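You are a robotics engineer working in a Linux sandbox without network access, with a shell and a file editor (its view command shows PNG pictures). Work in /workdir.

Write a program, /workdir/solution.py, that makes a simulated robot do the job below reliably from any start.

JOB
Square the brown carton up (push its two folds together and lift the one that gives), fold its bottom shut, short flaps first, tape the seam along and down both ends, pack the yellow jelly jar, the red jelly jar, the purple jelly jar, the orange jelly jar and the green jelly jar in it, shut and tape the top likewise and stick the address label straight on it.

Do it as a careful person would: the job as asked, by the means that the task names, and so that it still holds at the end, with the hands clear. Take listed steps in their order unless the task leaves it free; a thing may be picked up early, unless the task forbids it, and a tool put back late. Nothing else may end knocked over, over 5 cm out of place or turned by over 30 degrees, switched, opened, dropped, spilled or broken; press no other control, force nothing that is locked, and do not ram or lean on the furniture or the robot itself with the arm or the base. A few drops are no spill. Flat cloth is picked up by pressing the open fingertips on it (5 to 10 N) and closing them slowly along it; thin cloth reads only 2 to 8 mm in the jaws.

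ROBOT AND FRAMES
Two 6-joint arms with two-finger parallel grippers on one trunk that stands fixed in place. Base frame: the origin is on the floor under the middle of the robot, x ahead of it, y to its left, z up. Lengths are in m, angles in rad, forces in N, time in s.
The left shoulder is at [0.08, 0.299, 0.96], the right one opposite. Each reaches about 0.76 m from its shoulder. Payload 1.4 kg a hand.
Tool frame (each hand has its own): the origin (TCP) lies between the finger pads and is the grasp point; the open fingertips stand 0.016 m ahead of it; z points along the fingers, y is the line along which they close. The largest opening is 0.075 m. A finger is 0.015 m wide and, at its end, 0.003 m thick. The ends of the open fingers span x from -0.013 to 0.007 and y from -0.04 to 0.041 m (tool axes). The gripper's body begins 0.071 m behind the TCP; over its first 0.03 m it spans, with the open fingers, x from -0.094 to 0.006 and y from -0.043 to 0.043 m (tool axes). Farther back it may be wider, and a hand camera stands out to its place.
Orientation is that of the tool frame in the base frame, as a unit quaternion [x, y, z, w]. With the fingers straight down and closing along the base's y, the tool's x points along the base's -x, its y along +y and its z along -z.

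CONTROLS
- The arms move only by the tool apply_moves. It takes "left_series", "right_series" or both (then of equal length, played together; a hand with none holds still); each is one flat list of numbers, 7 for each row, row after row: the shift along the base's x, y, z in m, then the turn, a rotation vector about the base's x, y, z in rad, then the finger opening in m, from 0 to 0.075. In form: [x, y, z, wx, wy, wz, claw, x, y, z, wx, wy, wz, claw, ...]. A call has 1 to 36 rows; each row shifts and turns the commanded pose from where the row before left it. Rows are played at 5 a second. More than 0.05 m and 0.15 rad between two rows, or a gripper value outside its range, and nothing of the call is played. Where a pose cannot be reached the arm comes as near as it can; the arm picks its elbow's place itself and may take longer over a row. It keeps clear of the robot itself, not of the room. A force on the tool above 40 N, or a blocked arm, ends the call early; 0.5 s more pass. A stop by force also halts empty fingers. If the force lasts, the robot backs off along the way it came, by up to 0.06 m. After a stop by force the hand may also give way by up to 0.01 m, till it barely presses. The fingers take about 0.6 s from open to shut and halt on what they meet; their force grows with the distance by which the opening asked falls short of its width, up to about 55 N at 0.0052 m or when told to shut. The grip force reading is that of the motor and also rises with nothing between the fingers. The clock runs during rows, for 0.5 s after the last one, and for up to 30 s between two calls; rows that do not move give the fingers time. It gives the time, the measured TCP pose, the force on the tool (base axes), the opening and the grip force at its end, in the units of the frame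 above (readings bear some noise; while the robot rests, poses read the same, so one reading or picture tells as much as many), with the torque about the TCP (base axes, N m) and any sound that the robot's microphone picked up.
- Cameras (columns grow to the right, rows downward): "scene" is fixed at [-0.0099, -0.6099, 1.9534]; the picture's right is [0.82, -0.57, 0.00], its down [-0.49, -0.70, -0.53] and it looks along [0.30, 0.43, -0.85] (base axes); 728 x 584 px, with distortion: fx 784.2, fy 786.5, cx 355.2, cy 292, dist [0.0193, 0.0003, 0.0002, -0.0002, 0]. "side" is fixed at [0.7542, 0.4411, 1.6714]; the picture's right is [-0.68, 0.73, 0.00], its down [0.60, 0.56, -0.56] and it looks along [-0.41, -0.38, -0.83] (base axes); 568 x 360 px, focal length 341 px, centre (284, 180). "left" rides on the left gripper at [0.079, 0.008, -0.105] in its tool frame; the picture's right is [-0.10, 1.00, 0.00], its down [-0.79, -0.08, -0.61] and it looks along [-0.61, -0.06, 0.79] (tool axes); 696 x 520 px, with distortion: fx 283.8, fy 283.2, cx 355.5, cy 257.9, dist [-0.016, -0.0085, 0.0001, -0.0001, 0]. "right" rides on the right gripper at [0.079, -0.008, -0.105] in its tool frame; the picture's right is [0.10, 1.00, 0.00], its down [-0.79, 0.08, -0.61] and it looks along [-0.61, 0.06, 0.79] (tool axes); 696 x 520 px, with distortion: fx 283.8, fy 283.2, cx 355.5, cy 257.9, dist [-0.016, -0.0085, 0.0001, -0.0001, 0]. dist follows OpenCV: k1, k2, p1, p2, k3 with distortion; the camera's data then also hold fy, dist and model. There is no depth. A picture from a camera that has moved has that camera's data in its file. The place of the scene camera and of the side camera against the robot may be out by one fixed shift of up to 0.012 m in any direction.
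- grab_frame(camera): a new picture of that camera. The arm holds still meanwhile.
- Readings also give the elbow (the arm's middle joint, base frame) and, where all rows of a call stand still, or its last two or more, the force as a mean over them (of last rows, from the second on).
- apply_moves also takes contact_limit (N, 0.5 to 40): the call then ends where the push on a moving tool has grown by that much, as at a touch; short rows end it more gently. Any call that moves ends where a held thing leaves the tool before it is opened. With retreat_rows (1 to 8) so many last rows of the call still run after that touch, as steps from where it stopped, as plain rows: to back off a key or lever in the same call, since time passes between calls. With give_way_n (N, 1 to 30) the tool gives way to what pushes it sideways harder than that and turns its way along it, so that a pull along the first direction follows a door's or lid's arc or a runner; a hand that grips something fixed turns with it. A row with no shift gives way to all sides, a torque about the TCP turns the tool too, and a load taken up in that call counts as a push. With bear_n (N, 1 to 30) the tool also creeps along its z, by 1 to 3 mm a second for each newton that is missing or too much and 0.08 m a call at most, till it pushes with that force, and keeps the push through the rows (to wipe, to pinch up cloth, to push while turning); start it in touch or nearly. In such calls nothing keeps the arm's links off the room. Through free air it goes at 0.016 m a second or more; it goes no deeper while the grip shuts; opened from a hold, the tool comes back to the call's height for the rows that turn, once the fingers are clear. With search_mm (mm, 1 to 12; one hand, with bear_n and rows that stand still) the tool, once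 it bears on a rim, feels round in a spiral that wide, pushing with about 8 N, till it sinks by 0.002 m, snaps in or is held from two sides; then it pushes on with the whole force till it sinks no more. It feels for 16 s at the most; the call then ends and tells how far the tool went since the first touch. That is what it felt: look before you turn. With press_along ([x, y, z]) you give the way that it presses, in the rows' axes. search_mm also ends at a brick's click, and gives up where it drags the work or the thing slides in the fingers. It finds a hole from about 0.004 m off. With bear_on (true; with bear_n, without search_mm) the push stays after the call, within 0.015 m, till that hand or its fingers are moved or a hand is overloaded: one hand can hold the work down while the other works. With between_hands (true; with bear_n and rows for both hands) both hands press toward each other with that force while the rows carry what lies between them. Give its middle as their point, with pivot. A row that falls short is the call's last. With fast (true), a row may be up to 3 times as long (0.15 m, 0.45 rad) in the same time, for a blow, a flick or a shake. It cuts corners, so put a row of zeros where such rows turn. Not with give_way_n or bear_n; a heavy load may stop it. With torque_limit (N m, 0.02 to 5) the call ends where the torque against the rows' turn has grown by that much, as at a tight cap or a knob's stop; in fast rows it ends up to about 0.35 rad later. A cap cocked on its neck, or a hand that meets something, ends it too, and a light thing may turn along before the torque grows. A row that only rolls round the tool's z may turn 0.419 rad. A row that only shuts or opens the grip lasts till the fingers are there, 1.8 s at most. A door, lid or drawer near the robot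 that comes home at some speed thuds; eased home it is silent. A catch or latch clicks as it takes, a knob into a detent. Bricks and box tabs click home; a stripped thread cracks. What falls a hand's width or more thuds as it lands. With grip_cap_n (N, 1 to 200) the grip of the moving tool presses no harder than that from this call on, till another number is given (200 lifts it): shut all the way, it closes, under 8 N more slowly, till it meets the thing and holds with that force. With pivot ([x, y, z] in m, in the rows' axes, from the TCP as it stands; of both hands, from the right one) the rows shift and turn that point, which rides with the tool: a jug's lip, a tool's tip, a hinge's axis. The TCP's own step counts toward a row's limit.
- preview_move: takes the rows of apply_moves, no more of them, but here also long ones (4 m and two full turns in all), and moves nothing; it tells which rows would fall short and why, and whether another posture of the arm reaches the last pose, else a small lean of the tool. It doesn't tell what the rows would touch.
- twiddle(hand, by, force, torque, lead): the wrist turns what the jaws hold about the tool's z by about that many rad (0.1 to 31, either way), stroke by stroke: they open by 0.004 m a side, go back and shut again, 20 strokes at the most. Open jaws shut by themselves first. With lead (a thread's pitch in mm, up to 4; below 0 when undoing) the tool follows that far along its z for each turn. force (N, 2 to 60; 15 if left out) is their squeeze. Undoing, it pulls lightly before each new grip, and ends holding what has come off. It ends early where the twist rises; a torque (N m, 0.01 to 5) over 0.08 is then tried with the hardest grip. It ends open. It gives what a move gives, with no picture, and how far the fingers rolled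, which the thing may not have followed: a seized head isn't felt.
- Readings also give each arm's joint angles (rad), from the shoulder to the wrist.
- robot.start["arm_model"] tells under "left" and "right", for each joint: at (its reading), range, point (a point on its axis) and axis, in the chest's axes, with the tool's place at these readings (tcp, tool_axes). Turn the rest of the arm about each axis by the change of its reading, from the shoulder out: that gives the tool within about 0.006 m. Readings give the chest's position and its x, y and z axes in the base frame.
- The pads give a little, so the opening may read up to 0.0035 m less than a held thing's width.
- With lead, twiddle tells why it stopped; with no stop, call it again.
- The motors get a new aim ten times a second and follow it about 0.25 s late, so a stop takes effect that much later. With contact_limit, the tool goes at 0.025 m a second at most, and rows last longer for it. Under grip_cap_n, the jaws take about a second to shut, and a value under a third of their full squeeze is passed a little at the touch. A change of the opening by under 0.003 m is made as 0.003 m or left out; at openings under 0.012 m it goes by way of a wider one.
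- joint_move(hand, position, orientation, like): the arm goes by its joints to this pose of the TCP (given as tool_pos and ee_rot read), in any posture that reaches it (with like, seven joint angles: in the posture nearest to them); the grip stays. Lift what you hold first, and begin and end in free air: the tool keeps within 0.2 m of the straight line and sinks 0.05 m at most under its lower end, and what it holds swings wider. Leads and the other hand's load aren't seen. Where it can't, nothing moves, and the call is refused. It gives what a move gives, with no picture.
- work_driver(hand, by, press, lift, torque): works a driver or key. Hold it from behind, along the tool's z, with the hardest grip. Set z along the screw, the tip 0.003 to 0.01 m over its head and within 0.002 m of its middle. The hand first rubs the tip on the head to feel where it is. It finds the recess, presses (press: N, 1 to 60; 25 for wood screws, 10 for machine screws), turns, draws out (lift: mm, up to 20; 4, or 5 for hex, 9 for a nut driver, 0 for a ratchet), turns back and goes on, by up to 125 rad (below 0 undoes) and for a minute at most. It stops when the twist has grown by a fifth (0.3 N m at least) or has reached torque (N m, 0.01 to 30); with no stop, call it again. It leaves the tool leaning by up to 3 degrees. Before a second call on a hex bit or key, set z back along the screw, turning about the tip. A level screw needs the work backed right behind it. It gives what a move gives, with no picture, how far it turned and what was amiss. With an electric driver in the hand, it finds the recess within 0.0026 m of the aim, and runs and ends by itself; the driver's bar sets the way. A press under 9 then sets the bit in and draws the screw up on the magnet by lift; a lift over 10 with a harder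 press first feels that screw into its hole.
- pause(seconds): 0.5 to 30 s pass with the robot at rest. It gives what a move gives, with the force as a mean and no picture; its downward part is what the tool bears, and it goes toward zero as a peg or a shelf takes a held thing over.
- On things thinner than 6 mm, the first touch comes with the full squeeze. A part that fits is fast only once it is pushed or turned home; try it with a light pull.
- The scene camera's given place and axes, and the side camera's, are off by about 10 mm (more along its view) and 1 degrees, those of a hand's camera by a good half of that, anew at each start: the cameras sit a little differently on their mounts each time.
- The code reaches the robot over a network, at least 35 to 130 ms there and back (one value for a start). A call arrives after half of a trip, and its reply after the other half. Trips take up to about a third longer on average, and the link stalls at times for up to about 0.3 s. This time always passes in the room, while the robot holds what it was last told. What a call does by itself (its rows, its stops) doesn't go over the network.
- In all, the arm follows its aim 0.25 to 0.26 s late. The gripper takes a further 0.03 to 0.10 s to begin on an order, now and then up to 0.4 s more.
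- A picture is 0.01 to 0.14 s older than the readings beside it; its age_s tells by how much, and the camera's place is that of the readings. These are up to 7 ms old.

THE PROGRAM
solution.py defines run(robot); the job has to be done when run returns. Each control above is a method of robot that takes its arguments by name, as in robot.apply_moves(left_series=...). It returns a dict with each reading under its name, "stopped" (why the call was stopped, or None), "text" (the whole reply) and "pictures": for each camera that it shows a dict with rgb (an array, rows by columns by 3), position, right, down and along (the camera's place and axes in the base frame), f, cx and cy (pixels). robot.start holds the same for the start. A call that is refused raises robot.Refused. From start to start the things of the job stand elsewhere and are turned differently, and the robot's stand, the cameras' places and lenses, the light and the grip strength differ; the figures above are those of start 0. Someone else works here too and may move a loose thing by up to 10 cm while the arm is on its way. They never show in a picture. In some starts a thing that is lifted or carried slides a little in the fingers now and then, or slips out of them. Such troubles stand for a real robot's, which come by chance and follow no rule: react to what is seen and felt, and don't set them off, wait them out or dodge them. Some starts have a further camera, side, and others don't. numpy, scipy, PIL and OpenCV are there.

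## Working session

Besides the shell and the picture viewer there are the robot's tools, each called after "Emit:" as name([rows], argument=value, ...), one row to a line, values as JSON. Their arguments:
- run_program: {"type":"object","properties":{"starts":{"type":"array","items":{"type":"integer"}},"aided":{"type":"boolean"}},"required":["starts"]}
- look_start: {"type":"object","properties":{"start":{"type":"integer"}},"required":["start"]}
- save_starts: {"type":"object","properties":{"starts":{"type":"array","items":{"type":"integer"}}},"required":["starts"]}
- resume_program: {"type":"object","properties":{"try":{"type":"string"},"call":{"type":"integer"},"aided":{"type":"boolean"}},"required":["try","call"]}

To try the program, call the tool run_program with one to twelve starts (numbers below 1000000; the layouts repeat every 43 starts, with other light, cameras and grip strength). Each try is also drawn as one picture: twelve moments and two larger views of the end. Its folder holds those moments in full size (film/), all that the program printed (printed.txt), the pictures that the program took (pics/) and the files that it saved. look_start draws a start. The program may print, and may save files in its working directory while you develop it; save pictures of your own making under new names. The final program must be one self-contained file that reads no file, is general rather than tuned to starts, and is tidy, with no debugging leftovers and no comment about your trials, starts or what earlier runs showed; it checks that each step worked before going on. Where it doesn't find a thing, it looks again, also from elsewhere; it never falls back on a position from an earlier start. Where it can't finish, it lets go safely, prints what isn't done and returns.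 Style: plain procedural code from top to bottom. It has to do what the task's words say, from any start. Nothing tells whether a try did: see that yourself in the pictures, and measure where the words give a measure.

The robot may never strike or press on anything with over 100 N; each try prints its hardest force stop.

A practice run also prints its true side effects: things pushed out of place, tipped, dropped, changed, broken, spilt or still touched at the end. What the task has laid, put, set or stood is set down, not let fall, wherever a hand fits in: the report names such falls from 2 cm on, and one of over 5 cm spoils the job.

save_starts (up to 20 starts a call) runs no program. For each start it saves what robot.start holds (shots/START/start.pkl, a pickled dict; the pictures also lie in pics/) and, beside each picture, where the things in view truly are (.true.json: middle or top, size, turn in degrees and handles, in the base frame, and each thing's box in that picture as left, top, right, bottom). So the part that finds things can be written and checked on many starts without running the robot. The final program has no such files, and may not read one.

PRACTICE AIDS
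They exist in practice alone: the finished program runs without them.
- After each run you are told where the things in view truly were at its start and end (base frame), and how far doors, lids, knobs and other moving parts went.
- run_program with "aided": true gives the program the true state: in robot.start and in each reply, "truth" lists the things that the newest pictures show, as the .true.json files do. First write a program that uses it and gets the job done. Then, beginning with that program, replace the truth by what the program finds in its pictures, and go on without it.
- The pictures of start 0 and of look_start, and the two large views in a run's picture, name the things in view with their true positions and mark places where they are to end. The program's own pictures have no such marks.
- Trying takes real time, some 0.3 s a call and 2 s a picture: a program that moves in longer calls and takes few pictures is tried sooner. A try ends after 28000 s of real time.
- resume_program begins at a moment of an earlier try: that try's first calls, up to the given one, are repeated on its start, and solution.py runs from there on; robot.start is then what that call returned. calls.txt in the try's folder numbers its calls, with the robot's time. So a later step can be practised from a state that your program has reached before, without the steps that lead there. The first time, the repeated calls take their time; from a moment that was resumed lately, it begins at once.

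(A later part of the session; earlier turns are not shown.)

```bash
cd /workdir && cat src/a_base.py src/b_motion.py src/c_room.py
```

```text
from contextlib import suppress
from types import SimpleNamespace

import cv2
import numpy as np
from scipy import ndimage
from scipy.linalg import block_diag
from scipy.optimize import least_squares
from scipy.sparse import coo_matrix
from scipy.sparse.csgraph import connected_components
from scipy.spatial.distance import cdist
from scipy.spatial.transform import Rotation

LEFT, RIGHT, SCENE = "left", "right", "scene"
HANDS = (LEFT, RIGHT)
SIDE, OTHER = {LEFT: 1.0, RIGHT: -1.0}, {LEFT: RIGHT, RIGHT: LEFT}
EX, EY, EZ = np.eye(3)
rad = np.radians


# ---------------------------------------------------------------- small geometry

def vec(*values):
    return np.array(values, float)


def unit(v):
    return np.asarray(v, float) / np.linalg.norm(v)


def turn(rotvec):
    return Rotation.from_rotvec(rotvec).as_matrix()


def rotvec(R):
    return Rotation.from_matrix(R).as_rotvec()


def rot_x(a):
    c, s = np.cos(a), np.sin(a)
    return np.array([[1, 0, 0], [0, c, -s], [0, s, c]])


def rot_y(a):
    c, s = np.cos(a), np.sin(a)
    return np.array([[c, 0, s], [0, 1, 0], [-s, 0, c]])


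def rot_z(a):
    c, s = np.cos(a), np.sin(a)
    return np.array([[c, -s, 0], [s, c, 0], [0, 0, 1]])


def yaw_of(R):
    return np.degrees(np.arctan2(R[1, 0], R[0, 0]))


def tool_axes(z, x):
    """Tool orientation with the fingers along z and the camera's side toward x."""
    z = unit(z)
    x = unit(np.asarray(x, float) - z * np.dot(x, z))
    return np.column_stack([x, np.cross(z, x), z])


def pointing(yaw=0.0, tilt=0.0, roll=0.0):
    """Fingers down, tilted outward along the heading yaw, then rolled (degrees)."""
    return rot_z(rad(yaw)) @ rot_y(-rad(tilt)) @ np.diag([-1.0, 1.0, -1.0]) @ rot_z(-rad(roll))


# ---------------------------------------------------------------- arm kinematics
# Joints: base yaw, shoulder, elbow, wrist pitch, wrist yaw, roll.

ARM_BASE = {LEFT: vec(0.06, 0.3, 0.96), RIGHT: vec(0.06, -0.3, 0.96)}
SHOULDER, UPPER_ARM, FOREARM, WRIST = 0.02, 0.264, vec(0.245, 0, 0.06), 0.074
WRIST_TO_TCP = vec(0.044, 0, 0.1663)
TOOL_AT_ZERO = rot_y(np.pi / 2)
JOINT_LOW = vec(-2.5, -1.536, 0.035, -1.536, -1.536, -2.059)
JOINT_HIGH = vec(2.5, 2.059, 3.054, 1.536, 1.536, 2.059)
BACKLASH = rad([0.135, 0, 0, 0, 0.03, 0.035])
STIFFNESS, LEVERS = vec(80, 80, 80, 10, 10, 10), vec(0.6, 0.6, 0.55, 0.26, 0.19, 0.08)
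FLEX = rad([0.03, 0.03, 0.025, 0.25, 0.65, 0.3])
MOST_GIVE = 0.095
WIDE, TIP, NO_PUSH, NO_LOAD = 0.075, vec(0, 0, 0.016), np.zeros(6), (0.0, np.zeros(3))


def links(hand, q):
    """Shoulder, elbow and wrist with the axes of the links that follow them, then the tool's pose."""
    A = rot_z(q[0])
    shoulder, upper = ARM_BASE[hand] + A[:, 0] * SHOULDER, A @ rot_y(q[1])
    elbow, fore = shoulder + upper[:, 2] * UPPER_ARM, upper @ rot_y(q[2] - np.pi / 2)
    wrist, last = elbow + fore @ FOREARM, fore @ rot_y(q[3])
    R = last @ rot_z(q[4]) @ rot_x(q[5]) @ TOOL_AT_ZERO
    return (shoulder, upper), (elbow, fore), (wrist, last), (wrist + last[:, 0] * WRIST + R @ WRIST_TO_TCP, R)


def forward(hand, q):
    return links(hand, q)[3]


def inverse(hand, p, R):
    """Joint angles for a pose, and by how much the arm could still stretch."""
    w = p - R @ WRIST_TO_TCP - ARM_BASE[hand]
    yaw = np.arctan2(w[1], w[0])
    M = rot_z(-yaw) @ R @ TOOL_AT_ZERO.T
    side = np.arcsin(np.clip(M[1, 0], -1, 1))
    pitch = (np.arctan2(-M[2, 0], M[0, 0]) + np.pi / 2) % (2 * np.pi) - np.pi / 2
    N = (rot_y(pitch) @ rot_z(side)).T @ M
    out = np.hypot(w[0], w[1]) - WRIST * np.cos(pitch) - SHOULDER
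    up = w[2] + WRIST * np.sin(pitch)
    a, b, d = UPPER_ARM, np.linalg.norm(FOREARM), np.hypot(out, up)
    shoulder = np.pi / 2 - np.arctan2(up, out) - np.arccos(np.clip((a * a + d * d - b * b) / (2 * a * d), -1, 1))
    elbow = np.arccos(np.clip((d * d - a * a - b * b) / (2 * a * b), -1, 1)) + np.arctan2(FOREARM[2], FOREARM[0])
    q = vec(yaw, shoulder, elbow, pitch - shoulder - elbow + np.pi / 2, side, np.arctan2(N[2, 1], N[1, 1]))
    return q, a + b - d


def joint_readings(hand, reply):
    j, s = reply[hand + "_joint angles"], SIDE[hand]
    return vec(-s * j[0], j[1], j[3], j[4], s * (j[5] - np.pi / 2), -s * j[6])


def sag(q):
    """How far the links hang behind their motors under the arm's own weight."""
    forearm = q[1] + q[2] - np.pi / 2
    pitch = forearm + q[3]
    on_yaw = -0.48 * np.sin(pitch) * np.sin(q[4])
    on_pitch = np.cos(pitch) * (1.14 + 0.48 * np.cos(q[4]))
    on_elbow = on_pitch + 20.3 * (rot_y(forearm) @ FOREARM)[0]
    on_shoulder = on_elbow + 8.5 * np.sin(q[1])
    return rad([0, 0.3 + 0.03 * on_shoulder, 0.15 + 0.025 * on_elbow, 0.25 * on_pitch + 0.15 * np.tanh(on_pitch / 0.03),
                0.65 * on_yaw + 0.06 * np.tanh(on_yaw / 0.03), 0])


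# ---------------------------------------------------------------- cameras

def lens(picture):
    K = np.array([[picture["f"], 0, picture["cx"]], [0, picture.get("fy", picture["f"]), picture["cy"]], [0, 0, 1]])
    return K, np.array(picture.get("dist", np.zeros(5)), float)


def camera_axes(picture):
    return Rotation.from_matrix(np.column_stack([picture["right"], picture["down"], picture["along"]])).as_matrix()


def normalised(picture, pixels):
    K, dist = lens(picture)
    xy = cv2.undistortPoints(np.asarray(pixels, float).reshape(-1, 1, 2), K, dist).reshape(-1, 2)
    return np.column_stack([xy, np.ones(len(xy))])


def features(picture):
    grey = cv2.createCLAHE(2.0, (6, 6)).apply(cv2.cvtColor(picture["rgb"], cv2.COLOR_RGB2GRAY))
    mask = np.full(grey.shape, 255, np.uint8)
    fingers = np.array([[-105, -55], [-55, -55], [-60, 100], [50, 100], [45, -55], [95, -55],
                        [235, 110], [205, 400], [-235, 400], [-255, 110]])
    cv2.fillPoly(mask, [(fingers * picture["f"] / 284 + [picture["cx"], picture["cy"]]).astype(np.int32)], 0)
    points, descriptors = cv2.SIFT_create(1800, contrastThreshold=0.02).detectAndCompute(grey, mask)
    if len(points) < 10:
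        return np.zeros((0, 3)), np.zeros((0, 128), np.float32)
    return normalised(picture, [k.pt for k in points]), np.sqrt(descriptors / descriptors.sum(1, keepdims=True))


def matches(a, b):
    """Index pairs of the features that two pictures share and that fit one rigid motion."""
    if min(len(a[0]), len(b[0])) < 10:
        return []
    likeness = a[1] @ b[1].T
    rows, best = np.arange(len(likeness)), likeness.argmax(1)
    mutual = likeness.argmax(0)[best] == rows
    first = likeness[rows, best].copy()
    likeness[rows, best] = 0
    keep = np.flatnonzero(mutual & (1 - first < 0.6 * (1 - likeness.max(1))))
    if len(keep) < 15:
        return []
    _, fits = cv2.findEssentialMat(a[0][keep, :2], b[0][best[keep], :2], np.eye(3), cv2.RANSAC, 0.999, 0.003, 400)
    if fits is None or fits.sum() < 12:
        return []
    return [(k, best[k]) for k in keep[fits[:, 0] > 0]]


def tracks(views):
    """For each feature seen in several views: its ray in each view, and which views show it."""
    found = [features(v) for v in views]
    first = np.cumsum([0] + [len(f[0]) for f in found])
    links = np.array([(first[i] + a, first[j] + b) for i in range(len(views)) for j in range(i)
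                      for a, b in matches(found[i], found[j])], int).reshape(-1, 2)
    count, track = connected_components(coo_matrix((np.ones(len(links)), links.T), (first[-1], first[-1])), False)
    view = np.repeat(np.arange(len(views)), np.diff(first))
    rays, seen = np.ones((count, len(views), 3)), np.zeros((count, len(views)), int)
    rays[track, view] = np.vstack([f[0] for f in found])
    np.add.at(seen, (track, view), 1)
    keep = (seen.max(1) == 1) & (seen.sum(1) >= 2)
    return rays[keep], seen[keep] > 0


def hand_camera_pose(view, errors):
    """True place and axes of a hand's camera, given that arm's twelve errors."""
    q = view["joints"]
    p, R = forward(view["hand"], q + sag(q) + view["slack"] + errors[:6])
    return p + R @ (view["mount"][0] + errors[6:9]), R @ turn(errors[9:12]) @ view["mount"][1]


def solve_errors(views):
    """Bundle adjustment: the joint offsets and camera mounts under which all shared features line up."""
    n = len(views)
    rays, seen = tracks(views)
    spread = np.r_[np.tile(np.r_[rad([2, 0.2, 0.2, 4, 4, 3]), [0.004] * 3, rad([0.5] * 3)], 2),
                   np.tile([0.0003] * 3 + [0.001] * 3, n)]

    def poses(x):
        out = [hand_camera_pose(v, x[:12] if v["hand"] == LEFT else x[12:24]) for v in views]
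        own = x[24:].reshape(n, 6)
        return np.array([c for c, _ in out]) + own[:, :3], turn(own[:, 3:]) @ np.array([A for _, A in out])

    x = np.zeros(len(spread))
    for step, scale in enumerate(np.repeat([20, 8, 3, 1.5, 1.0, 0.7, 0.7], 4)):
        place, axes = poses(x)
        if step <= 16 and step % 4 == 0:
            d = np.einsum("nij,pnj->pni", axes, rays / np.linalg.norm(rays, axis=2, keepdims=True))
            across = (np.eye(3) - d[..., None] * d[..., None, :]) * seen[..., None, None]
            points = np.linalg.solve(across.sum(1) + 1e-9 * np.eye(3), (across @ place[..., None]).sum(1))[..., 0]
        offset = points[:, None] - place
        local = np.einsum("nji,pnj->pni", axes, offset)
        depth = np.maximum(local[..., 2:], 0.05)
        miss = 284 * (local[..., :2] / depth - rays[..., :2])
        size = np.linalg.norm(miss, axis=2)
        ahead = ~(seen & (local[..., 2] < 0.08)).any(1, keepdims=True)
        w = seen * ahead / np.hypot(scale, size)
        by_point = 284 * (w[..., None] / depth)[..., None] * (
            axes.transpose(0, 2, 1)[:, :2] - (local[..., :2] / depth)[..., None] * axes[:, None, :, 2])
        by_pose = np.concatenate([-by_point, np.cross(by_point, offset[:, :, None])], 3)
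        miss *= w[..., None]
        slack = np.linalg.inv(np.einsum("pnki,pnkj->pij", by_point, by_point) + 0.25 * np.eye(3))
        shared = np.einsum("pnki,pnkj->pnij", by_pose, by_point).reshape(len(rays), 6 * n, 3)
        pull = np.einsum("pnki,pnk->pi", by_point, miss)
        H = block_diag(*np.einsum("pnki,pnkj->nij", by_pose, by_pose)) - np.tensordot(shared @ slack, shared, ([0, 2], [0, 2]))
        g = np.einsum("pnki,pnk->ni", by_pose, miss).ravel() - np.einsum("pai,pi->a", shared @ slack, pull)
        chain = np.eye(6 * n, len(x), 24)
        for k in range(24):
            p, A = poses(x + 1e-5 * (np.arange(len(x)) == k))
            chain[:, k] = np.column_stack([p - place, rotvec(A @ axes.transpose(0, 2, 1))]).ravel() / 1e-5
        H = chain.T @ H @ chain + np.diag(spread ** -2)
        dx = -np.linalg.solve(H, chain.T @ g + x / spread ** 2)
        x += dx
        points -= np.einsum("pij,pj->pi", slack, pull + np.einsum("pai,a->pi", shared, chain @ dx))
    fits = seen & ahead & (size < 1.0)
    return {LEFT: x[:12], RIGHT: x[12:24]}, np.linalg.inv(H)[:24, :24], points[fits.sum(1) >= 3]


# ---------------------------------------------------------------- moving the arms
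# Poses are given as they truly are; the arm's errors are taken out on the way to the robot.

S = SimpleNamespace()


class Trouble(Exception):
    """A step did not work."""


def begin(robot):
    S.robot, S.reply, S.box, S.things = robot, robot.start, None, {}
    S.errors = {LEFT: np.zeros(12), RIGHT: np.zeros(12), SCENE: np.zeros(6)}
    S.joints = {h: joint_readings(h, S.reply) for h in HANDS}
    S.slack = {h: np.zeros(6) for h in HANDS}
    S.trim = {h: np.zeros(6) for h in HANDS}
    S.load = {h: NO_LOAD for h in HANDS}
    S.held = {h: balls() for h in HANDS}
    S.grip = {h: None for h in HANDS}
    S.adrift, S.swaying, S.taken_from, S.packed, S.untaped = set(), False, {}, {h: [] for h in HANDS}, set(HANDS)
    S.aim = {h: (None, None, WIDE, NO_PUSH) for h in HANDS}
    S.command = {h: read_pose(h) for h in HANDS}
    S.aim = {h: (*where(h), min(opening(h), WIDE), NO_PUSH) for h in HANDS}


def call(name, **arguments):
    if name == "grab_frame" and S.swaying:
        call("pause", seconds=0.5)
    try:
        reply = getattr(S.robot, name)(**arguments)
    except S.robot.Refused as refusal:
        raise Trouble(f"the robot refused a call ({refusal})")
    S.swaying = name in ("apply_moves", "joint_move")
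    S.reply = {**S.reply, **reply} if name == "grab_frame" else reply
    for h in HANDS:
        q = joint_readings(h, S.reply)
        S.slack[h] = np.clip(S.slack[h] - (q - S.joints[h]), -BACKLASH, BACKLASH)
        S.joints[h] = q
    return reply


def read_pose(hand):
    return np.array(S.reply[hand + "_tool_pos"]), Rotation.from_quat(S.reply[hand + "_ee_rot"]).as_matrix()


def where(hand):
    q = S.joints[hand]
    return forward(hand, q + sag(q) + S.slack[hand] + S.errors[hand][:6] - FLEX * torques(hand, q, S.aim[hand][3]))


def opening(hand):
    return S.reply[hand + "_opening"]


def holds(hand, least, most):
    return least < opening(hand) < most and S.reply[hand + "_gripper_force"] > 10


def holds_flap(hand):
    return holds(hand, 0.001, 0.007)


def busy(hand):
    return S.grip[hand] or S.aim[hand][3].any() or holds_flap(hand)


def force(hand):
    return np.array(S.reply.get(hand + "_mean force", S.reply[hand + "_ft_force"]))


def motor_angles(hand, p, R):
    q, stretch = inverse(hand, p, R)
    return q - sag(q) - S.errors[hand][:6], stretch


def reserve(hand, p, R):
    """Least distance of any joint from its limit at this pose; below zero it is out of reach."""
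    q, stretch = motor_angles(hand, p, R)
    return min((q - JOINT_LOW).min(), (JOINT_HIGH - q).min(), 8 * stretch)


def reachable(hand, waypoint):
    """The waypoint, turned about the fingertips or the held thing as far as the joints' limits need it."""
    p, R, *rest = waypoint
    if reserve(hand, p, R) > 0.03:
        return waypoint
    spot = S.grip[hand].p if S.grip[hand] else TIP
    low, high = np.maximum(JOINT_LOW + 0.04, (-3, -3, 0.54, -3, -3, -3)), JOINT_HIGH - 0.04

    def reached(q):
        return forward(hand, q + sag(q) + S.errors[hand][:6])

    def shortfall(q):
        place, axes = reached(q)
        return np.r_[place - p + (axes - R) @ spot, 0.01 * rotvec(axes @ R.T)]

    best = least_squares(shortfall, np.clip(motor_angles(hand, p, R)[0], low, high), bounds=(low, high))
    if np.linalg.norm(best.fun) > 0.012:
        raise Trouble(f"a place is out of the {hand} arm's reach")
    return *reached(best.x), *rest


def jacobian(hand, q):
    """Motion of the fingertips and turn of the hand per joint."""
    p, R = forward(hand, q)
    moved = [forward(hand, q + 1e-5 * d) for d in np.eye(6)]
    return np.column_stack([np.r_[p1 - p + (R1 - R) @ TIP, rotvec(R1 @ R.T)] for p1, R1 in moved]) / 1e-5


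def torques(hand, q, push):
    """What the joints exert to push with the fingertips and to bear the hand's load."""
    weight, middle = S.load[hand]
    lever = forward(hand, q)[1] @ (middle - TIP)
    return jacobian(hand, q).T @ (push + weight * np.r_[EZ, np.cross(lever, EZ)])


def command_for(hand, p, R, push):
    """The pose to command so that the soft arm rests at p, R while it exerts push."""
    q = motor_angles(hand, p, R)[0]
    if push.any() or S.load[hand][0]:
        give = torques(hand, q, push) * (1 / STIFFNESS + FLEX)
        q = q + give / max(1, np.linalg.norm(jacobian(hand, q)[:3] @ give) / MOST_GIVE)
    return forward(hand, np.clip(q + S.trim[hand], JOINT_LOW, JOINT_HIGH))


def pose(hand, p=None, R=None, claw=None, push=None):
    """A waypoint; what is left out stays as the hand is aimed now."""
    if push is not None and len(push) == 3:
        push = np.r_[push, 0, 0, 0]
    return tuple(old if new is None else new for old, new in zip(S.aim[hand], (p, R, claw, push)))


def blend(a, b, share):
    return a[0] + share * (b[0] - a[0]), turn(share * rotvec(b[1] @ a[1].T)) @ a[1]


def between(a, b, share):
    return *blend(a, b, share), b[2], a[3] + share * (b[3] - a[3])


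def rows_along(paths, speed):
    """Rows for hands that pass their waypoints together, at speed m/s."""
    rows, last = {h: [] for h in paths}, {h: S.aim[h] for h in paths}
    for k in range(max(map(len, paths.values()))):
        goal = {h: reachable(h, path[min(k, len(path) - 1)]) for h, path in paths.items()}
        count = max(max(np.linalg.norm(goal[h][0] - last[h][0]) / (speed / 5), np.linalg.norm(goal[h][3] - last[h][3]) / 3,
                        np.linalg.norm(rotvec(goal[h][1] @ last[h][1].T)) / min(0.13, 0.05 + speed / 2)) for h in paths)
        count = max(1, int(np.ceil(count - 1e-6)))
        for h in paths:
            rows[h] += [between(last[h], goal[h], (i + 1) / count) for i in range(count)]
        last = goal
    return rows


def play(rows):
    for first in range(0, len(next(iter(rows.values()))), 36):
        series, commands = {}, {}
        for h in rows:
            commands[h], numbers = [S.command[h]], []
            for p, R, claw, push in rows[h][first:first + 36]:
                (p0, R0), (p1, R1) = commands[h][-1], command_for(h, p, R, push)
                share = 1 / max(1, np.linalg.norm(p1 - p0) / 0.049, np.linalg.norm(rotvec(R1 @ R0.T)) / 0.148)
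                shift, spin = share * (p1 - p0), share * rotvec(R1 @ R0.T)
                commands[h].append((p0 + shift, turn(spin) @ R0))
                numbers += [*shift, *spin, np.clip(claw, 0, WIDE)]
            series[h + "_series"] = [float(v) for v in numbers]
        stopped = call("apply_moves", **series)["stopped"]
        for h in rows:
            S.command[h], S.aim[h] = commands[h][-1], rows[h][:first + 36][-1]
            if any(key.startswith(h + " hand out of reach") for key in S.reply):
                S.adrift.add(h)
        if stopped:
            for h in HANDS:
                S.adrift.add(h)
                S.command[h], S.aim[h], S.trim[h] = read_pose(h), (*where(h), S.aim[h][2], NO_PUSH), np.zeros(6)
            raise Trouble(f"a move was stopped ({stopped})")


def move_both(paths, speed=0.2):
    play(rows_along(paths, speed))


def together(*steps, speed):
    move_both({h: [step[h] for step in steps] for h in HANDS}, speed)


def move(hand, *path, speed=0.2):
    move_both({hand: path}, speed)


def push_with(hand, push):
    move(hand, pose(hand, push=push))


def shift(hand, by, claw=None, speed=0.2):
    move(hand, pose(hand, S.aim[hand][0] + by, claw=claw), speed=speed)


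def miss(hand):
    """By how much the fingertips and the hand's turn fall short of their aim, apart from the way that it pushes."""
    (p, R), (goal, axes, _, push) = where(hand), S.aim[hand]
    short = goal - p + (axes - R) @ TIP
    if push[:3].any():
        short -= unit(push[:3]) * (short @ unit(push[:3]))
    return np.r_[short, rotvec(axes @ R.T)]


def settle(*hands, within=0.0015, most=6):
    """Nudges the motors, with up to most newtons, until friction and load no longer keep the hands off their aims."""
    for _ in range(5):
        off = [h for h in hands if np.linalg.norm(miss(h) * (1, 1, 1, 0.1, 0.1, 0.1)) > within]
        if not off:
            return
        for h in off:
            J = jacobian(h, S.joints[h])
            trim = S.trim[h] + 0.8 * np.linalg.solve(J.T @ J + 1e-5 * np.eye(6), J.T @ miss(h))
            S.trim[h] = trim / max(1, np.max(abs(trim * STIFFNESS) / (most * LEVERS)))
        move_both({h: [S.aim[h]] * 2 for h in off})


def ease(*hands):
    """The hands stay, but push no more."""
    for hand in hands:
        S.trim[hand] = np.zeros(6)
    move_both({h: [pose(h, push=NO_PUSH)] * 2 for h in hands})


def anchor(hand):
    """In free air: makes the robot's commanded pose known again."""
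    S.adrift.discard(hand)
    S.trim[hand], S.aim[hand] = np.zeros(6), (*where(hand), S.aim[hand][2], NO_PUSH)
    p, R = command_for(hand, *S.aim[hand][:2], NO_PUSH)
    with suppress(Trouble):
        call("joint_move", hand=hand, position=p.tolist(), orientation=Rotation.from_matrix(R).as_quat().tolist())
        S.command[hand] = p, R


def look(camera, picture=None):
    """A picture with what is needed to place it."""
    view = dict(picture or call("grab_frame", camera=camera)["pictures"][camera], hand=camera)
    view["smooth"] = cv2.GaussianBlur(view["rgb"].astype(np.float32), (0, 0), 0.7)
    view["arms"] = np.vstack([pose_balls(h, (*where(h), opening(h))) for h in HANDS if h != camera])
    if camera in HANDS:
        q = S.joints[camera]
        p, R = forward(camera, q)
        view.update(joints=q, slack=S.slack[camera] - FLEX * torques(camera, q, S.aim[camera][3]), claw=opening(camera),
                    mount=(R.T @ (view["position"] - p), R.T @ camera_axes(view)))
    return place_view(view)


def place_view(view):
    errors = S.errors[view["hand"]]
    if view["hand"] in HANDS:
        view["place"], view["axes"] = hand_camera_pose(view, errors)
    else:
        view["place"], view["axes"] = view["position"] + errors[:3], turn(errors[3:]) @ camera_axes(view)
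    view["free"] = free_pixels(view)
    return view


# x, y, z of the left hand, its tilt outward, its lean and its roll; the right hand mirrors them.
SURVEY = [(0.29, 0.42, 1.00, -8, 0, -35), (0.29, 0.44, 0.95, 25, -15, 10), (0.43, 0.34, 1.04, 30, -15, -50),
          (0.35, 0.24, 0.95, 35, -35, -90), (0.39, 0.15, 0.97, 10, -30, -70), (0.47, 0.20, 1.02, 27, -5, 80),
          (0.37, 0.27, 0.93, 25, -10, 70), (0.24, 0.23, 0.95, 50, 25, 80), (0.30, 0.22, 1.02, 5, 10, 0)]


def survey_pose(hand, x, y, z, tilt, lean, roll):
    s = SIDE[hand]
    R = rot_z(np.arctan2(s * (y - 0.3), x - 0.06)) @ rot_y(-rad(tilt)) @ rot_x(rad(s * lean)) @ pointing() @ rot_z(rad(s * roll))
    return vec(x, s * y, z), R, WIDE, NO_PUSH


def calibrate():
    """Looks over the table from many sides and learns the arms' errors from the pictures."""
    views = [look(h, S.robot.start["pictures"][h]) for h in HANDS]
    for entry in SURVEY:
        move_both({h: [survey_pose(h, *entry)] * 2 for h in HANDS})
        views += [look(h) for h in HANDS]
    errors, S.doubt, S.points = solve_errors(views)
    S.errors.update(errors)
    S.aim = {h: (*where(h), WIDE, NO_PUSH) for h in HANDS}
    return [place_view(v) for v in views]


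# ---------------------------------------------------------------- keeping clear
# The arms are balls (x, y, z, radius); everything else is boxes (middle, axes, half sizes).

def balls(*rows):
    return np.array(rows, float).reshape(-1, 4)


UPPER_BALLS = balls(*[(0, 0, z, 0.045) for z in (0.09, 0.15, 0.21, 0.264)])
FORE_BALLS = balls(*[(x, 0, 0.06, 0.036) for x in (0.03, 0.08, 0.13, 0.18)])
WRIST_BALLS = balls((0, 0.015, 0, 0.04), (0, -0.015, 0, 0.04), (0.03, 0, 0.06, 0.03), (WRIST, 0, 0.07, 0.04))
PALM_BALLS = balls(*[(x, y, -0.058, 0.02) for x in (-0.01, -0.044, -0.078) for y in (-0.028, 0.028)],
                   *[(-0.044, 0, z, 0.036) for z in (-0.09, -0.125, -0.16, -0.185)],
                   (0.015, 0, -0.112, 0.012), (0.045, 0, -0.112, 0.012), (0.085, 0.01, -0.112, 0.024), (0.085, -0.01, -0.112, 0.024))
FINGER_BALLS = balls((0, 0.002, 0.011, 0.006), *[(x, 0.006, -0.004, 0.008) for x in (0.001, -0.014, -0.029)],
                     *[(x, 0.01, -0.022, 0.012) for x in (-0.003, -0.027, -0.05)],
                     *[(x, 0.015, -0.039, 0.016) for x in (-0.007, -0.04, -0.074)])
ROBOT_BOXES = [(vec(0, 0, 0.76), np.eye(3), vec(0.15, 0.41, 0.1)), (vec(-0.02, 0, 1.1), np.eye(3), vec(0.1, 0.12, 0.3))]


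def placed(group, p, R):
    return np.column_stack([group[:, :3] @ R.T + p, group[:, 3]])


def arm_balls(hand, q, claw):
    finger = FINGER_BALLS + (0, claw / 2, 0, 0)
    tool = np.vstack([PALM_BALLS, finger, finger * (1, -1, 1, 1), S.held[hand]])
    return np.vstack([placed(g, *frame) for g, frame in zip((UPPER_BALLS, FORE_BALLS, WRIST_BALLS, tool), links(hand, q))])


def pose_balls(hand, waypoint):
    return arm_balls(hand, inverse(hand, *waypoint[:2])[0], waypoint[2])


def gaps(group, boxes, others=balls()):
    """For each ball, its distance from the nearest box or other ball."""
    gap = np.full(group.shape[:-1], 1.0)
    for middle, axes, half in boxes:
        out = abs((group[..., :3] - middle) @ axes) - half
        gap = np.minimum(gap, np.linalg.norm(np.maximum(out, 0), axis=-1) + np.minimum(out.max(-1), 0))
    if len(others):
        apart = cdist(group[..., :3].reshape(-1, 3), others[:, :3]) - others[:, 3]
        gap = np.minimum(gap, apart.min(1).reshape(gap.shape))
    return gap - group[..., 3]


def slab(top, beyond=-1.0):
    return vec(beyond + 1, 0, top - 0.5), np.eye(3), vec(1, 2, 0.5)


def other_arm(hand):
    return pose_balls(OTHER[hand], S.aim[OTHER[hand]])


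def route(hand, goal):
    """Joint angles of a short way to the goal on which every part of the arm keeps or gains room."""
    claw = max(goal[2], S.aim[hand][2])
    ends = np.array([inverse(hand, *w[:2])[0] for w in (S.aim[hand], goal)])
    groups = [([slab(S.table + CLUTTER, 0.26), slab(S.table + 0.3, BACK)], balls()), (ROBOT_BOXES, balls()),
              (carton_boxes(), balls()), ([], other_arm(hand))]
    at_ends = np.array([arm_balls(hand, q, claw) for q in ends])
    room_at_ends = [gaps(at_ends, *g) for g in groups]

    def cost(vias):
        corners = np.vstack([ends[0], vias, ends[1]])
        steps = abs(np.diff(corners, axis=0)).max(1)
        way = np.vstack([np.linspace(a, b, 2 + int(d / 0.09))[1:] for a, b, d in zip(corners, corners[1:], steps)])
        swept = np.array([arm_balls(hand, q, claw) for q in way])
        away = np.linalg.norm(swept[:, None, :, :3] - at_ends[:, :, :3], axis=3)
        outward = np.einsum("nbi,in->nb", swept[:, 12:, :2] - ARM_BASE[hand][:2], [np.cos(way[:, 0]), np.sin(way[:, 0])])
        lack = max(0, (0.06 + swept[:, 12:, 3] - outward).max())
        for group, room in zip(groups, room_at_ends):
            need = np.minimum(0.03, (room - 0.006 + 0.15 * away).min(1))
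            lack += max(0, (need - gaps(swept, *group)).max())
        return lack, steps.sum()

    low, high = JOINT_LOW + 0.15 + S.errors[hand][:6], JOINT_HIGH - 0.15 + S.errors[hand][:6]
    best = np.linspace(*ends, 4)[1:3]
    lack, length = cost(best)
    chance = np.random.default_rng(0)
    for attempt in range(600):
        if lack < 0.001 and (attempt == 0 or attempt > 40):
            break
        change = chance.normal(0, chance.choice([0.04, 0.12, 0.35]), (2, 6)) * chance.integers(0, 2, (2, 6))
        trial = np.clip(best + (change[0] if attempt % 3 == 0 else change), low, high)
        result = cost(trial)
        if 100 * result[0] + result[1] < 100 * lack + length:
            best, (lack, length) = trial, result
    if lack > 0.012:
        raise Trouble(f"no free way for the {hand} arm")
    return np.vstack([ends[0], best, ends[1]])


def travel(hand, goal, speed=0.25):
    """Takes the hand through free air to a pose."""
    if hand in S.adrift:
        anchor(hand)
    corners = route(hand, reachable(hand, goal))
    way = np.vstack([np.linspace(a, b, 2 + int(abs(b - a).max() / 0.12))[1:] for a, b in zip(corners, corners[1:])])
    S.trim[hand] = np.zeros(6)
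    claws = np.where(np.arange(len(way)) < len(way) // 2, max(goal[2], S.aim[hand][2]), goal[2])
    move(hand, *[(*forward(hand, q), claw, NO_PUSH) for q, claw in zip(way, claws)], speed=speed)
```

```bash
cd /workdir && cat src/d_carton.py src/g_plan.py src/h_look.py src/i_open.py
```

```text
# ---------------------------------------------------------------- the carton's shape
# Its frame: u along the seam, w across it, z out of the opening that is worked on, origin in that opening's middle.
# Flaps, in this order: at -u, +u (the short ones), -w, +w (the long ones); they stand at 0 and lie shut at 90 degrees.

HALF_LENGTH, HALF_WIDTH, WALL, FLAP, CARD = 0.11, 0.075, 0.101, 0.076, 0.0035
CLUTTER, BACK = 0.075, 0.7
LYING, STANDING = 90, 0


def carton(x, y, table, yaw, skew, flaps, stance, under):
    """The carton at rest on the table, with its walls and flaps as boxes."""
    across = vec(np.cos(rad(skew)), np.sin(rad(skew)), 0)
    aslant = vec(across[1], -across[0], 0)
    parts = []
    for k, (to, along, half, out) in enumerate([(-HALF_LENGTH * EX, across, HALF_WIDTH, -aslant), (HALF_LENGTH * EX, across, HALF_WIDTH, aslant),
                                                (-HALF_WIDTH * across, EX, HALF_LENGTH, -EY), (HALF_WIDTH * across, EX, HALF_LENGTH, EY)]):
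        sunk = CARD * (k < 2)
        parts.append((to + out * CARD / 2 - EZ * WALL / 2, (along, EZ, out), (half, WALL / 2 - sunk)))
        for up, a, hinge in ((EZ, rad(flaps[k]), 0), (-EZ, rad(under), WALL)):
            lies, face = up * np.cos(a) - out * np.sin(a), out * np.cos(a) + up * np.sin(a)
            parts.append((to - EZ * hinge - up * sunk + face * CARD / 2 + lies * FLAP / 2, (along, lies, face), (half - 0.003, FLAP / 2)))
    axes = rot_z(rad(yaw)) @ rot_x(rad(stance))
    height = CARD + (HALF_WIDTH * across[1] if stance == LYING else WALL + (FLAP - CARD) * (under < 45))
    middle = vec(x, y, table + height)
    boxes = [(middle + axes @ m, axes @ np.array(A).T, vec(*half, CARD / 2)) for m, A, half in parts]
    return SimpleNamespace(middle=middle, axes=axes, table=table, yaw=yaw, skew=skew, flaps=np.array(flaps, float),
                           stance=stance, under=under, boxes=boxes)


def carton_boxes():
    return S.box.boxes if S.box else []


# ---------------------------------------------------------------- choosing poses

def frame(middle, axes):
    return SimpleNamespace(middle=middle, axes=axes)


def on(base, tip, R, claw=0.0, push=(0, 0, 0)):
    """A waypoint in a frame such as the carton's: the fingertips' place, the hand's axes, its opening and its push."""
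    R = base.axes @ R
    return base.middle + base.axes @ tip - R @ TIP, R, claw, np.r_[base.axes @ push, 0, 0, 0]


def tip_in(base, hand):
    p, R = where(hand)
    return (p + R @ TIP - base.middle) @ base.axes


def backed(waypoint, by):
    p, R, claw, _ = waypoint
    return p - by * R[:, 2], R, claw, NO_PUSH


def thing_boxes(*but):
    return [box for name, known in S.things.items() if name not in but for box in known.boxes]


def edge_balls(*cartons):
    edges = np.vstack([box_edges(box.boxes)[0] for box in cartons])
    return np.c_[edges, np.zeros(len(edges))]


def room_for(group):
    """The least gap between these balls and the things on the table."""
    near = [box for box in thing_boxes() if cdist([box[0]], group[:, :3]).min() < np.linalg.norm(box[2]) + 0.05]
    return gaps(group, near).min()


def spare(hand, waypoints, boxes=(), others=balls(), back=0.0):
    """How well the arm fits at these poses, and on the way in from that far back: 1 is amply, below 0 not at all."""
    least = min(min(reserve(hand, *w[:2]) for w in waypoints) / 0.12, 1)
    if least < 0:
        return least - 10
    group = np.array([pose_balls(hand, w) for w in [*waypoints, backed(waypoints[0], back)]])
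    room = gaps(group, [*boxes, *ROBOT_BOXES, slab(S.table - 0.005), slab(S.table + 0.3, BACK + 0.03)], others)
    return min(least, (room / np.minimum(0.4 * group[..., 3], 0.01)).min())


def choose(options, worth, enough=0.8):
    """The first option that is good enough, or else the best one, with its worth."""
    best = (None, -np.inf)
    for option in options:
        value = worth(option)
        if value > best[1]:
            best = (option, value)
        if value >= enough:
            break
    return best


# ---------------------------------------------------------------- looking

CAMERAS, USUAL_TABLE = (LEFT, RIGHT, SCENE), 0.735


def rest_pose(hand):
    """Out of the way, with the camera on the working place."""
    return vec(0.28, 0.28 * SIDE[hand], S.table + 0.27), pointing(-45 * SIDE[hand], 22)


def rest(*hands):
    for hand in hands:
        travel(hand, pose(hand, *rest_pose(hand), 0.0 if S.grip[hand] else WIDE))


def look_around():
    """Pictures from many sides, taken with the hands that hold nothing."""
    views = []
    for hand in (h for h in HANDS if not busy(h)):
        for entry in SURVEY[1:7]:
            if spare(hand, [survey_pose(hand, *entry)], carton_boxes(), other_arm(hand)) >= 1:
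                with suppress(Trouble):
                    travel(hand, survey_pose(hand, *entry))
                    views.append(look(hand))
        rest(hand)
    return views + [look(SCENE)]


def survey():
    S.table = USUAL_TABLE
    views = calibrate()
    for _ in range(2):
        S.box = S.box or find_flat_carton(views, S.table, 0.01)
        S.table = S.box.table if S.box else S.table
        for name in (GUN, LABEL, *JARS):
            found = S.things.get(name) or find_thing(views, name)
            if found:
                S.things[name] = found
        missing = [name for name in (GUN, LABEL, *JARS) if name not in S.things] + ["carton"] * (not S.box)
        if not missing:
            break
        views += [v for v in look_around() if v["hand"] in HANDS]
    else:
        raise Trouble("not found: " + ", ".join(missing))
    rest(*HANDS)
    place_scene_camera(look(SCENE))


def see_carton(place=0.008, yaw=3, skew=0, flaps=0, cameras=CAMERAS):
    """Brings what is known of the carton up to date; tells how far it is from where it was thought to be."""
    expect(table=S.table)
    S.views = [look(c) for c in cameras]
    box, score = follow_carton(S.views, S.box, place, yaw, skew, flaps)
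    if score < 0.42:
        S.views = [look(c) for c in CAMERAS]
        box, score = follow_carton(S.views, S.box, 0.05, 15, 2 * skew, 2 * np.asarray(flaps))
    if score < 0.42:
        raise Trouble("the carton is not to be seen")
    old, S.box = S.box, box
    return np.linalg.norm(box.middle - old.middle) + 0.1 * abs(rad(box.yaw - old.yaw))


def expect(**changes):
    """Notes what a step should have done to the carton."""
    box = S.box
    S.box = carton(**{**dict(x=box.middle[0], y=box.middle[1], table=box.table, yaw=box.yaw, skew=box.skew, flaps=box.flaps,
                             stance=box.stance, under=box.under), **changes})


# ---------------------------------------------------------------- squaring the carton up
# The lying carton's level frame: origin on the table at the near end of the right wall's lower crease, x into the carton, y to the left.

TABLE_EDGE = 0.335
LIP, PIN, PUSHER, FOLD_ARC, OVERBEND, SPRUNG_BACK = -FLAP, 0.09, -0.0635, 0.145, 110, 43
WORKING_PLACES = [(0.42, 0.025, -118), (0.412, 0.015, -117), (0.405, 0.005, -115), (0.4, -0.005, -113)]


def ground(box):
    axes = rot_z(rad(box.yaw + 90))
    return frame(vec(*box.boxes[6][0][:2], box.table) - axes @ vec(WALL / 2, HALF_LENGTH, 0), axes)


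def lying(floor, skew):
    middle = floor.middle + floor.axes[:, 1] * (HALF_LENGTH - HALF_WIDTH * np.cos(rad(skew)))
    return carton(*middle[:2], floor.middle[2], yaw_of(floor.axes) - 90, skew, [0] * 4, LYING, 0)


FLAT_SHAPE, OPENING_SHAPE = (edge_balls(*[lying(frame(0 * EZ, np.eye(3)), skew) for skew in skews]) for skews in ([2], [2, 90, OVERBEND]))


def pin_pose(floor, tilt, inside, z, push=(0, 0, 0)):
    return on(floor, (LIP + inside, PIN, z), pointing(0, tilt, -90), 0.0, push)


def fold_pose(floor, R, angle, push=(0, 0, 0), off=0.0):
    a = rad(angle)
    return on(floor, (PUSHER, -0.011 - off - FOLD_ARC * np.cos(a), max(0.007, FOLD_ARC * np.sin(a) - 0.003)), R, 0.0, push)


def opening_hands(floor):
    """The left hand's tilt and the right hand's axes for opening the carton there, and how well all of it fits."""
    boxes, free = thing_boxes(), room_for(placed(OPENING_SHAPE, floor.middle, floor.axes)) / 0.01
    if free < -0.8:
        return None, None, free - 5
    tilt, left = choose((36, 44), lambda t: spare(LEFT, [pin_pose(floor, t, 0, 0.004)], boxes))
    if left < -0.8:
        return None, None, left - 5
    pinning = pose_balls(LEFT, pin_pose(floor, tilt, 0, 0.004))
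    R, right = choose([pointing(h, t, -90) for h, t in ((95, 40), (105, 36), (115, 36), (80, 36), (100, 28))], lambda R: min(
        spare(RIGHT, [fold_pose(floor, R, 0, off=0.02), fold_pose(floor, R, 0), fold_pose(floor, R, 60)], boxes, pinning),
        spare(RIGHT, [fold_pose(floor, R, OVERBEND)], boxes, pinning - (0, 0, 0, 0.012))))
    return tilt, R, min(free, left, right, flap_grip(lying(floor, SPRUNG_BACK))[1] if right > -0.8 else right)


def way_to_room():
    """The flat carton's level frames on the way to the nearest place where there is room to open it; none if it lies there."""
    def moved(by):
        Q = rot_z(by[2] * rad(500))
        return frame(middle + by * (1, 1, 0) + Q @ (start.middle - middle), Q @ start.axes)

    def way(by):
        ways = [[moved(by * (s + early * s * (1 - s))) for s in (0.2, 0.4, 0.6, 0.8, 1)] for early in (0 * EZ, *CORNERS[1:-1])]
        return choose(ways, lambda floors: room_for(np.vstack([placed(FLAT_SHAPE, f.middle, f.axes) for f in floors])), enough)

    def worth(by):
        floor = moved(by)
        on_table = min((floor.middle + floor.axes @ (LIP, y, 0))[0] + slack - TABLE_EDGE for y, slack in ((PIN, 0), (-0.15, 0.04)))
        value = on_table / 0.01 + 0.8 + (not by.any())
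        value = min(value, opening_hands(floor)[2] + 0.3 * (not by.any())) if value > -0.8 else value - 5
        tried.append((value, by))
        return value - 20 * (value > -0.8 and way(by)[1] < enough)

    start, middle, enough, tried = ground(S.box), S.box.middle * (1, 1, 0), min(0.003, room_for(edge_balls(S.box)) - 0.002), []
    options = [0.02 * vec(x, y, a) for x in range(-6, 7) for y in range(-6, 10) for a in range(-4, 5)]
    by, value = choose(sorted(options, key=np.linalg.norm), worth)
    if value < 0.5:
        finer = [near + 0.007 * d for _, near in sorted(tried, key=lambda t: -t[0])[:12] for d in (*CORNERS, *np.eye(3), *-np.eye(3))]
        by, value = choose([by, *finer], worth)
    note("slide", by * (1, 1, 500), round(value, 2))
    return [start, *way(by)[0]] if by.any() and value > -0.8 else []


def slide_carton(floors):
    """Slides the flat carton under a fingertip of each hand, unless it has been moved meanwhile."""
    def hands(floor, up, push=0):
        return {h: on(floor, (-0.02, y, 0.011 + up), pointing(-25 * SIDE[h], 18, -60 * SIDE[h]), 0.0, -push * EZ)
                for h, y in ((LEFT, 0.16), (RIGHT, -0.08))}

    for hand, waypoint in hands(floors[0], 0.035).items():
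        travel(hand, waypoint)
    if see_carton(0.006, 2) < 0.02:
        together(hands(floors[0], -0.002), *[hands(floor, 0, 4) for floor in (*floors, floors[-1])], speed=0.06)
        settle(*HANDS, within=0.003)
        ease(*HANDS)
        together(hands(floors[-1], 0.05), speed=0.1)
        S.box = lying(floors[-1], 2)
        see_carton(0.012, 4)


def pin_lip(floor, tilt):
    """Sets the left fingertips on the strip of the lower layer that stands out from under the upper one; tells if they are on it."""
    move(LEFT, pin_pose(floor, tilt, 0.02, 0.022), pin_pose(floor, tilt, 0.02, 0.012, (0, 0, -4)), speed=0.04)
    top = tip_in(floor, LEFT)[2]
    move(LEFT, pin_pose(floor, tilt, 0.02, top + 0.01), pin_pose(floor, tilt, -0.008, top + 0.01), pin_pose(floor, tilt, -0.008, top - 0.004), speed=0.06)
    settle(LEFT, within=0.001)
    move(LEFT, pin_pose(floor, tilt, 0.003, top - 0.004), pin_pose(floor, tilt, 0.009, top - 0.01), speed=0.015)
    push_with(LEFT, floor.axes @ (1, 0, -6))
    note("lip", top * 1000, tip_in(floor, LEFT) * 1000)
    return 0.005 < top - tip_in(floor, LEFT)[2] < 0.0092


def open_carton():
    """Holds the lower layer down and pushes the right fold up and over, so that the creases keep the carton open."""
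    floor = ground(S.box)
    tilt, R, fit = opening_hands(floor)
    if fit < -0.8:
        raise Trouble("there is no room to open the carton")
    travel(LEFT, pin_pose(floor, tilt, -0.01, 0.045))
    travel(RIGHT, backed(fold_pose(floor, R, 0, off=0.015), 0.05))
    moved = see_carton(0.004, 1)
    S.table, floor = S.box.table, ground(S.box)
    if moved < 0.015 and pin_lip(floor, tilt):
        push_with(LEFT, floor.axes @ (3, 0, -20))
        see_carton(0.004, 1)
        floor = ground(S.box)
        move(RIGHT, fold_pose(floor, R, 0, off=0.005), speed=0.08)
        settle(RIGHT)
        move(RIGHT, fold_pose(floor, R, 0, off=-0.011), speed=0.02)
        move_both({RIGHT: [fold_pose(floor, R, 0, (0, 8, -1))], LEFT: [pose(LEFT, push=floor.axes @ (3, -4, -20))]})
        move(RIGHT, *[fold_pose(floor, R, a, (0, 8, 0)) for a in (6, 12, 20, 30, 40)], speed=0.04)
        note("fold", tip_in(floor, RIGHT) * 1000, force(RIGHT), tsum())
        move(RIGHT, *[fold_pose(floor, R, a, (0, f, 0)) for a, f in ((50, 7), (65, 5), (80, 5), (95, 5), (OVERBEND, 5))], speed=0.08)
        note("fold", tip_in(floor, RIGHT) * 1000, force(RIGHT), tsum())
        move(RIGHT, *[fold_pose(floor, R, a, (0, f, 0)) for a, f in ((100, 2), (85, 0), (70, 0), (50, 0))], fold_pose(floor, R, 45, off=0.05), speed=0.1)
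    ease(LEFT)
    move(LEFT, pin_pose(floor, tilt, -0.02, 0.025), pin_pose(floor, tilt, -0.04, 0.06), speed=0.06)
    rest(LEFT)
    views = [look(camera) for camera in CAMERAS]
    S.box, _ = max((follow_carton(views, lying(floor, skew), 0.01, 3, spread, 2) for skew, spread in ((SPRUNG_BACK, 8), (2, 0))), key=lambda fit: fit[1])


def open_up():
    for _ in range(4):
        for _ in range(3):
            floors = way_to_room()
            if not floors:
                break
            slide_carton(floors)
        open_carton()
        if S.box.skew > 25:
            return
    raise Trouble("the carton does not open")


def flap_pose(base, skew, u, tilt, droop=0, claw=0.05):
    """The right hand on the long flap at +w, its jaws turned out of the flap's plane by droop."""
    place = vec(HALF_WIDTH * np.cos(rad(skew)) + u, HALF_WIDTH * np.sin(rad(skew)) + CARD / 2, FLAP - 0.017)
    return base.middle + base.axes @ place, base.axes @ rot_x(-rad(droop)) @ pointing(180, tilt), claw, NO_PUSH


def flap_grip(box):
    """The grip on the lying carton's upper flap as (place along it, tilt, droop), and how well it fits."""
    return choose([(0.025, tilt, droop) for droop in (12, 20, 30) for tilt in (40, 30, 50)],
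                  lambda grip: spare(RIGHT, [flap_pose(box, box.skew, *grip)], thing_boxes(), back=0.05))


def body(box):
    return box.middle - box.axes[:, 2] * WALL / 2


def aloft(box, over, yaw, pitch, gap):
    """The carton's frame, tipped by pitch from standing, with its body over a place and its lowest corner by gap above the table."""
    corners = (np.vstack([m + (CORNERS * half) @ A.T for m, A, half in box.boxes]) - box.middle) @ box.axes
    axes = rot_z(rad(yaw)) @ rot_x(rad(pitch))
    return frame(vec(*(over + axes[:, 2] * WALL / 2)[:2], S.table + gap - (corners @ axes[2]).min()), axes)


def check_flap(hand):
    if not holds_flap(hand):
        raise Trouble(f"the {hand} hand has no hold of its flap")


def working_place():
    """Where both hands can work on the standing carton: x, y and yaw."""
    return choose(WORKING_PLACES, lambda at: room_for(edge_balls(carton(*at[:2], S.table, at[2], 90, [0] * 4, STANDING, 90))), 0.02)[0]


def stand_up():
    """Takes the lying carton by its upper flap, swings it under the hand and sets it down on its far end; the hand keeps hold."""
    (*place, yaw), (grip, _) = working_place(), flap_grip(S.box)
    note("place", *place, yaw)
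    travel(RIGHT, backed(flap_pose(S.box, S.box.skew, *grip), 0.05))
    see_carton(0.004, 1, 2, 2, (RIGHT, SCENE))
    box, (u, tilt, droop) = S.box, grip
    move(RIGHT, flap_pose(box, box.skew, *grip), speed=0.08)
    shift(RIGHT, 0.008 * EZ, speed=0.02, claw=0.0)
    shift(RIGHT, 0.012 * EZ, speed=0.03)
    check_flap(RIGHT)
    goal = vec(*place, 0) + rot_z(rad(yaw)) @ (HALF_WIDTH * vec(-np.cos(rad(box.skew)), 1 - np.sin(rad(box.skew)), 0))
    steps = [aloft(box, body(box) + share * (goal - body(box)), box.yaw + share * (yaw - box.yaw), pitch * (90 - droop), gap)
             for share, pitch, gap in ((0, 1, 0.003), (0.1, 0.85, 0.03), (0.4, 0.55, 0.035), (0.8, 0.2, 0.035), (1, 0, 0.03), (1, 0, 0.012), (1, 0, -0.001))]
    path = [flap_pose(step, box.skew, u, tilt, claw=0.0) for step in steps]
    move(RIGHT, *path[:-1], speed=0.1)
    settle(RIGHT)
    move(RIGHT, path[-1], speed=0.03)
    check_flap(RIGHT)
    expect(x=goal[0], y=goal[1], yaw=yaw, stance=STANDING)
    see_carton(0.008, 3, 4, 4)
```

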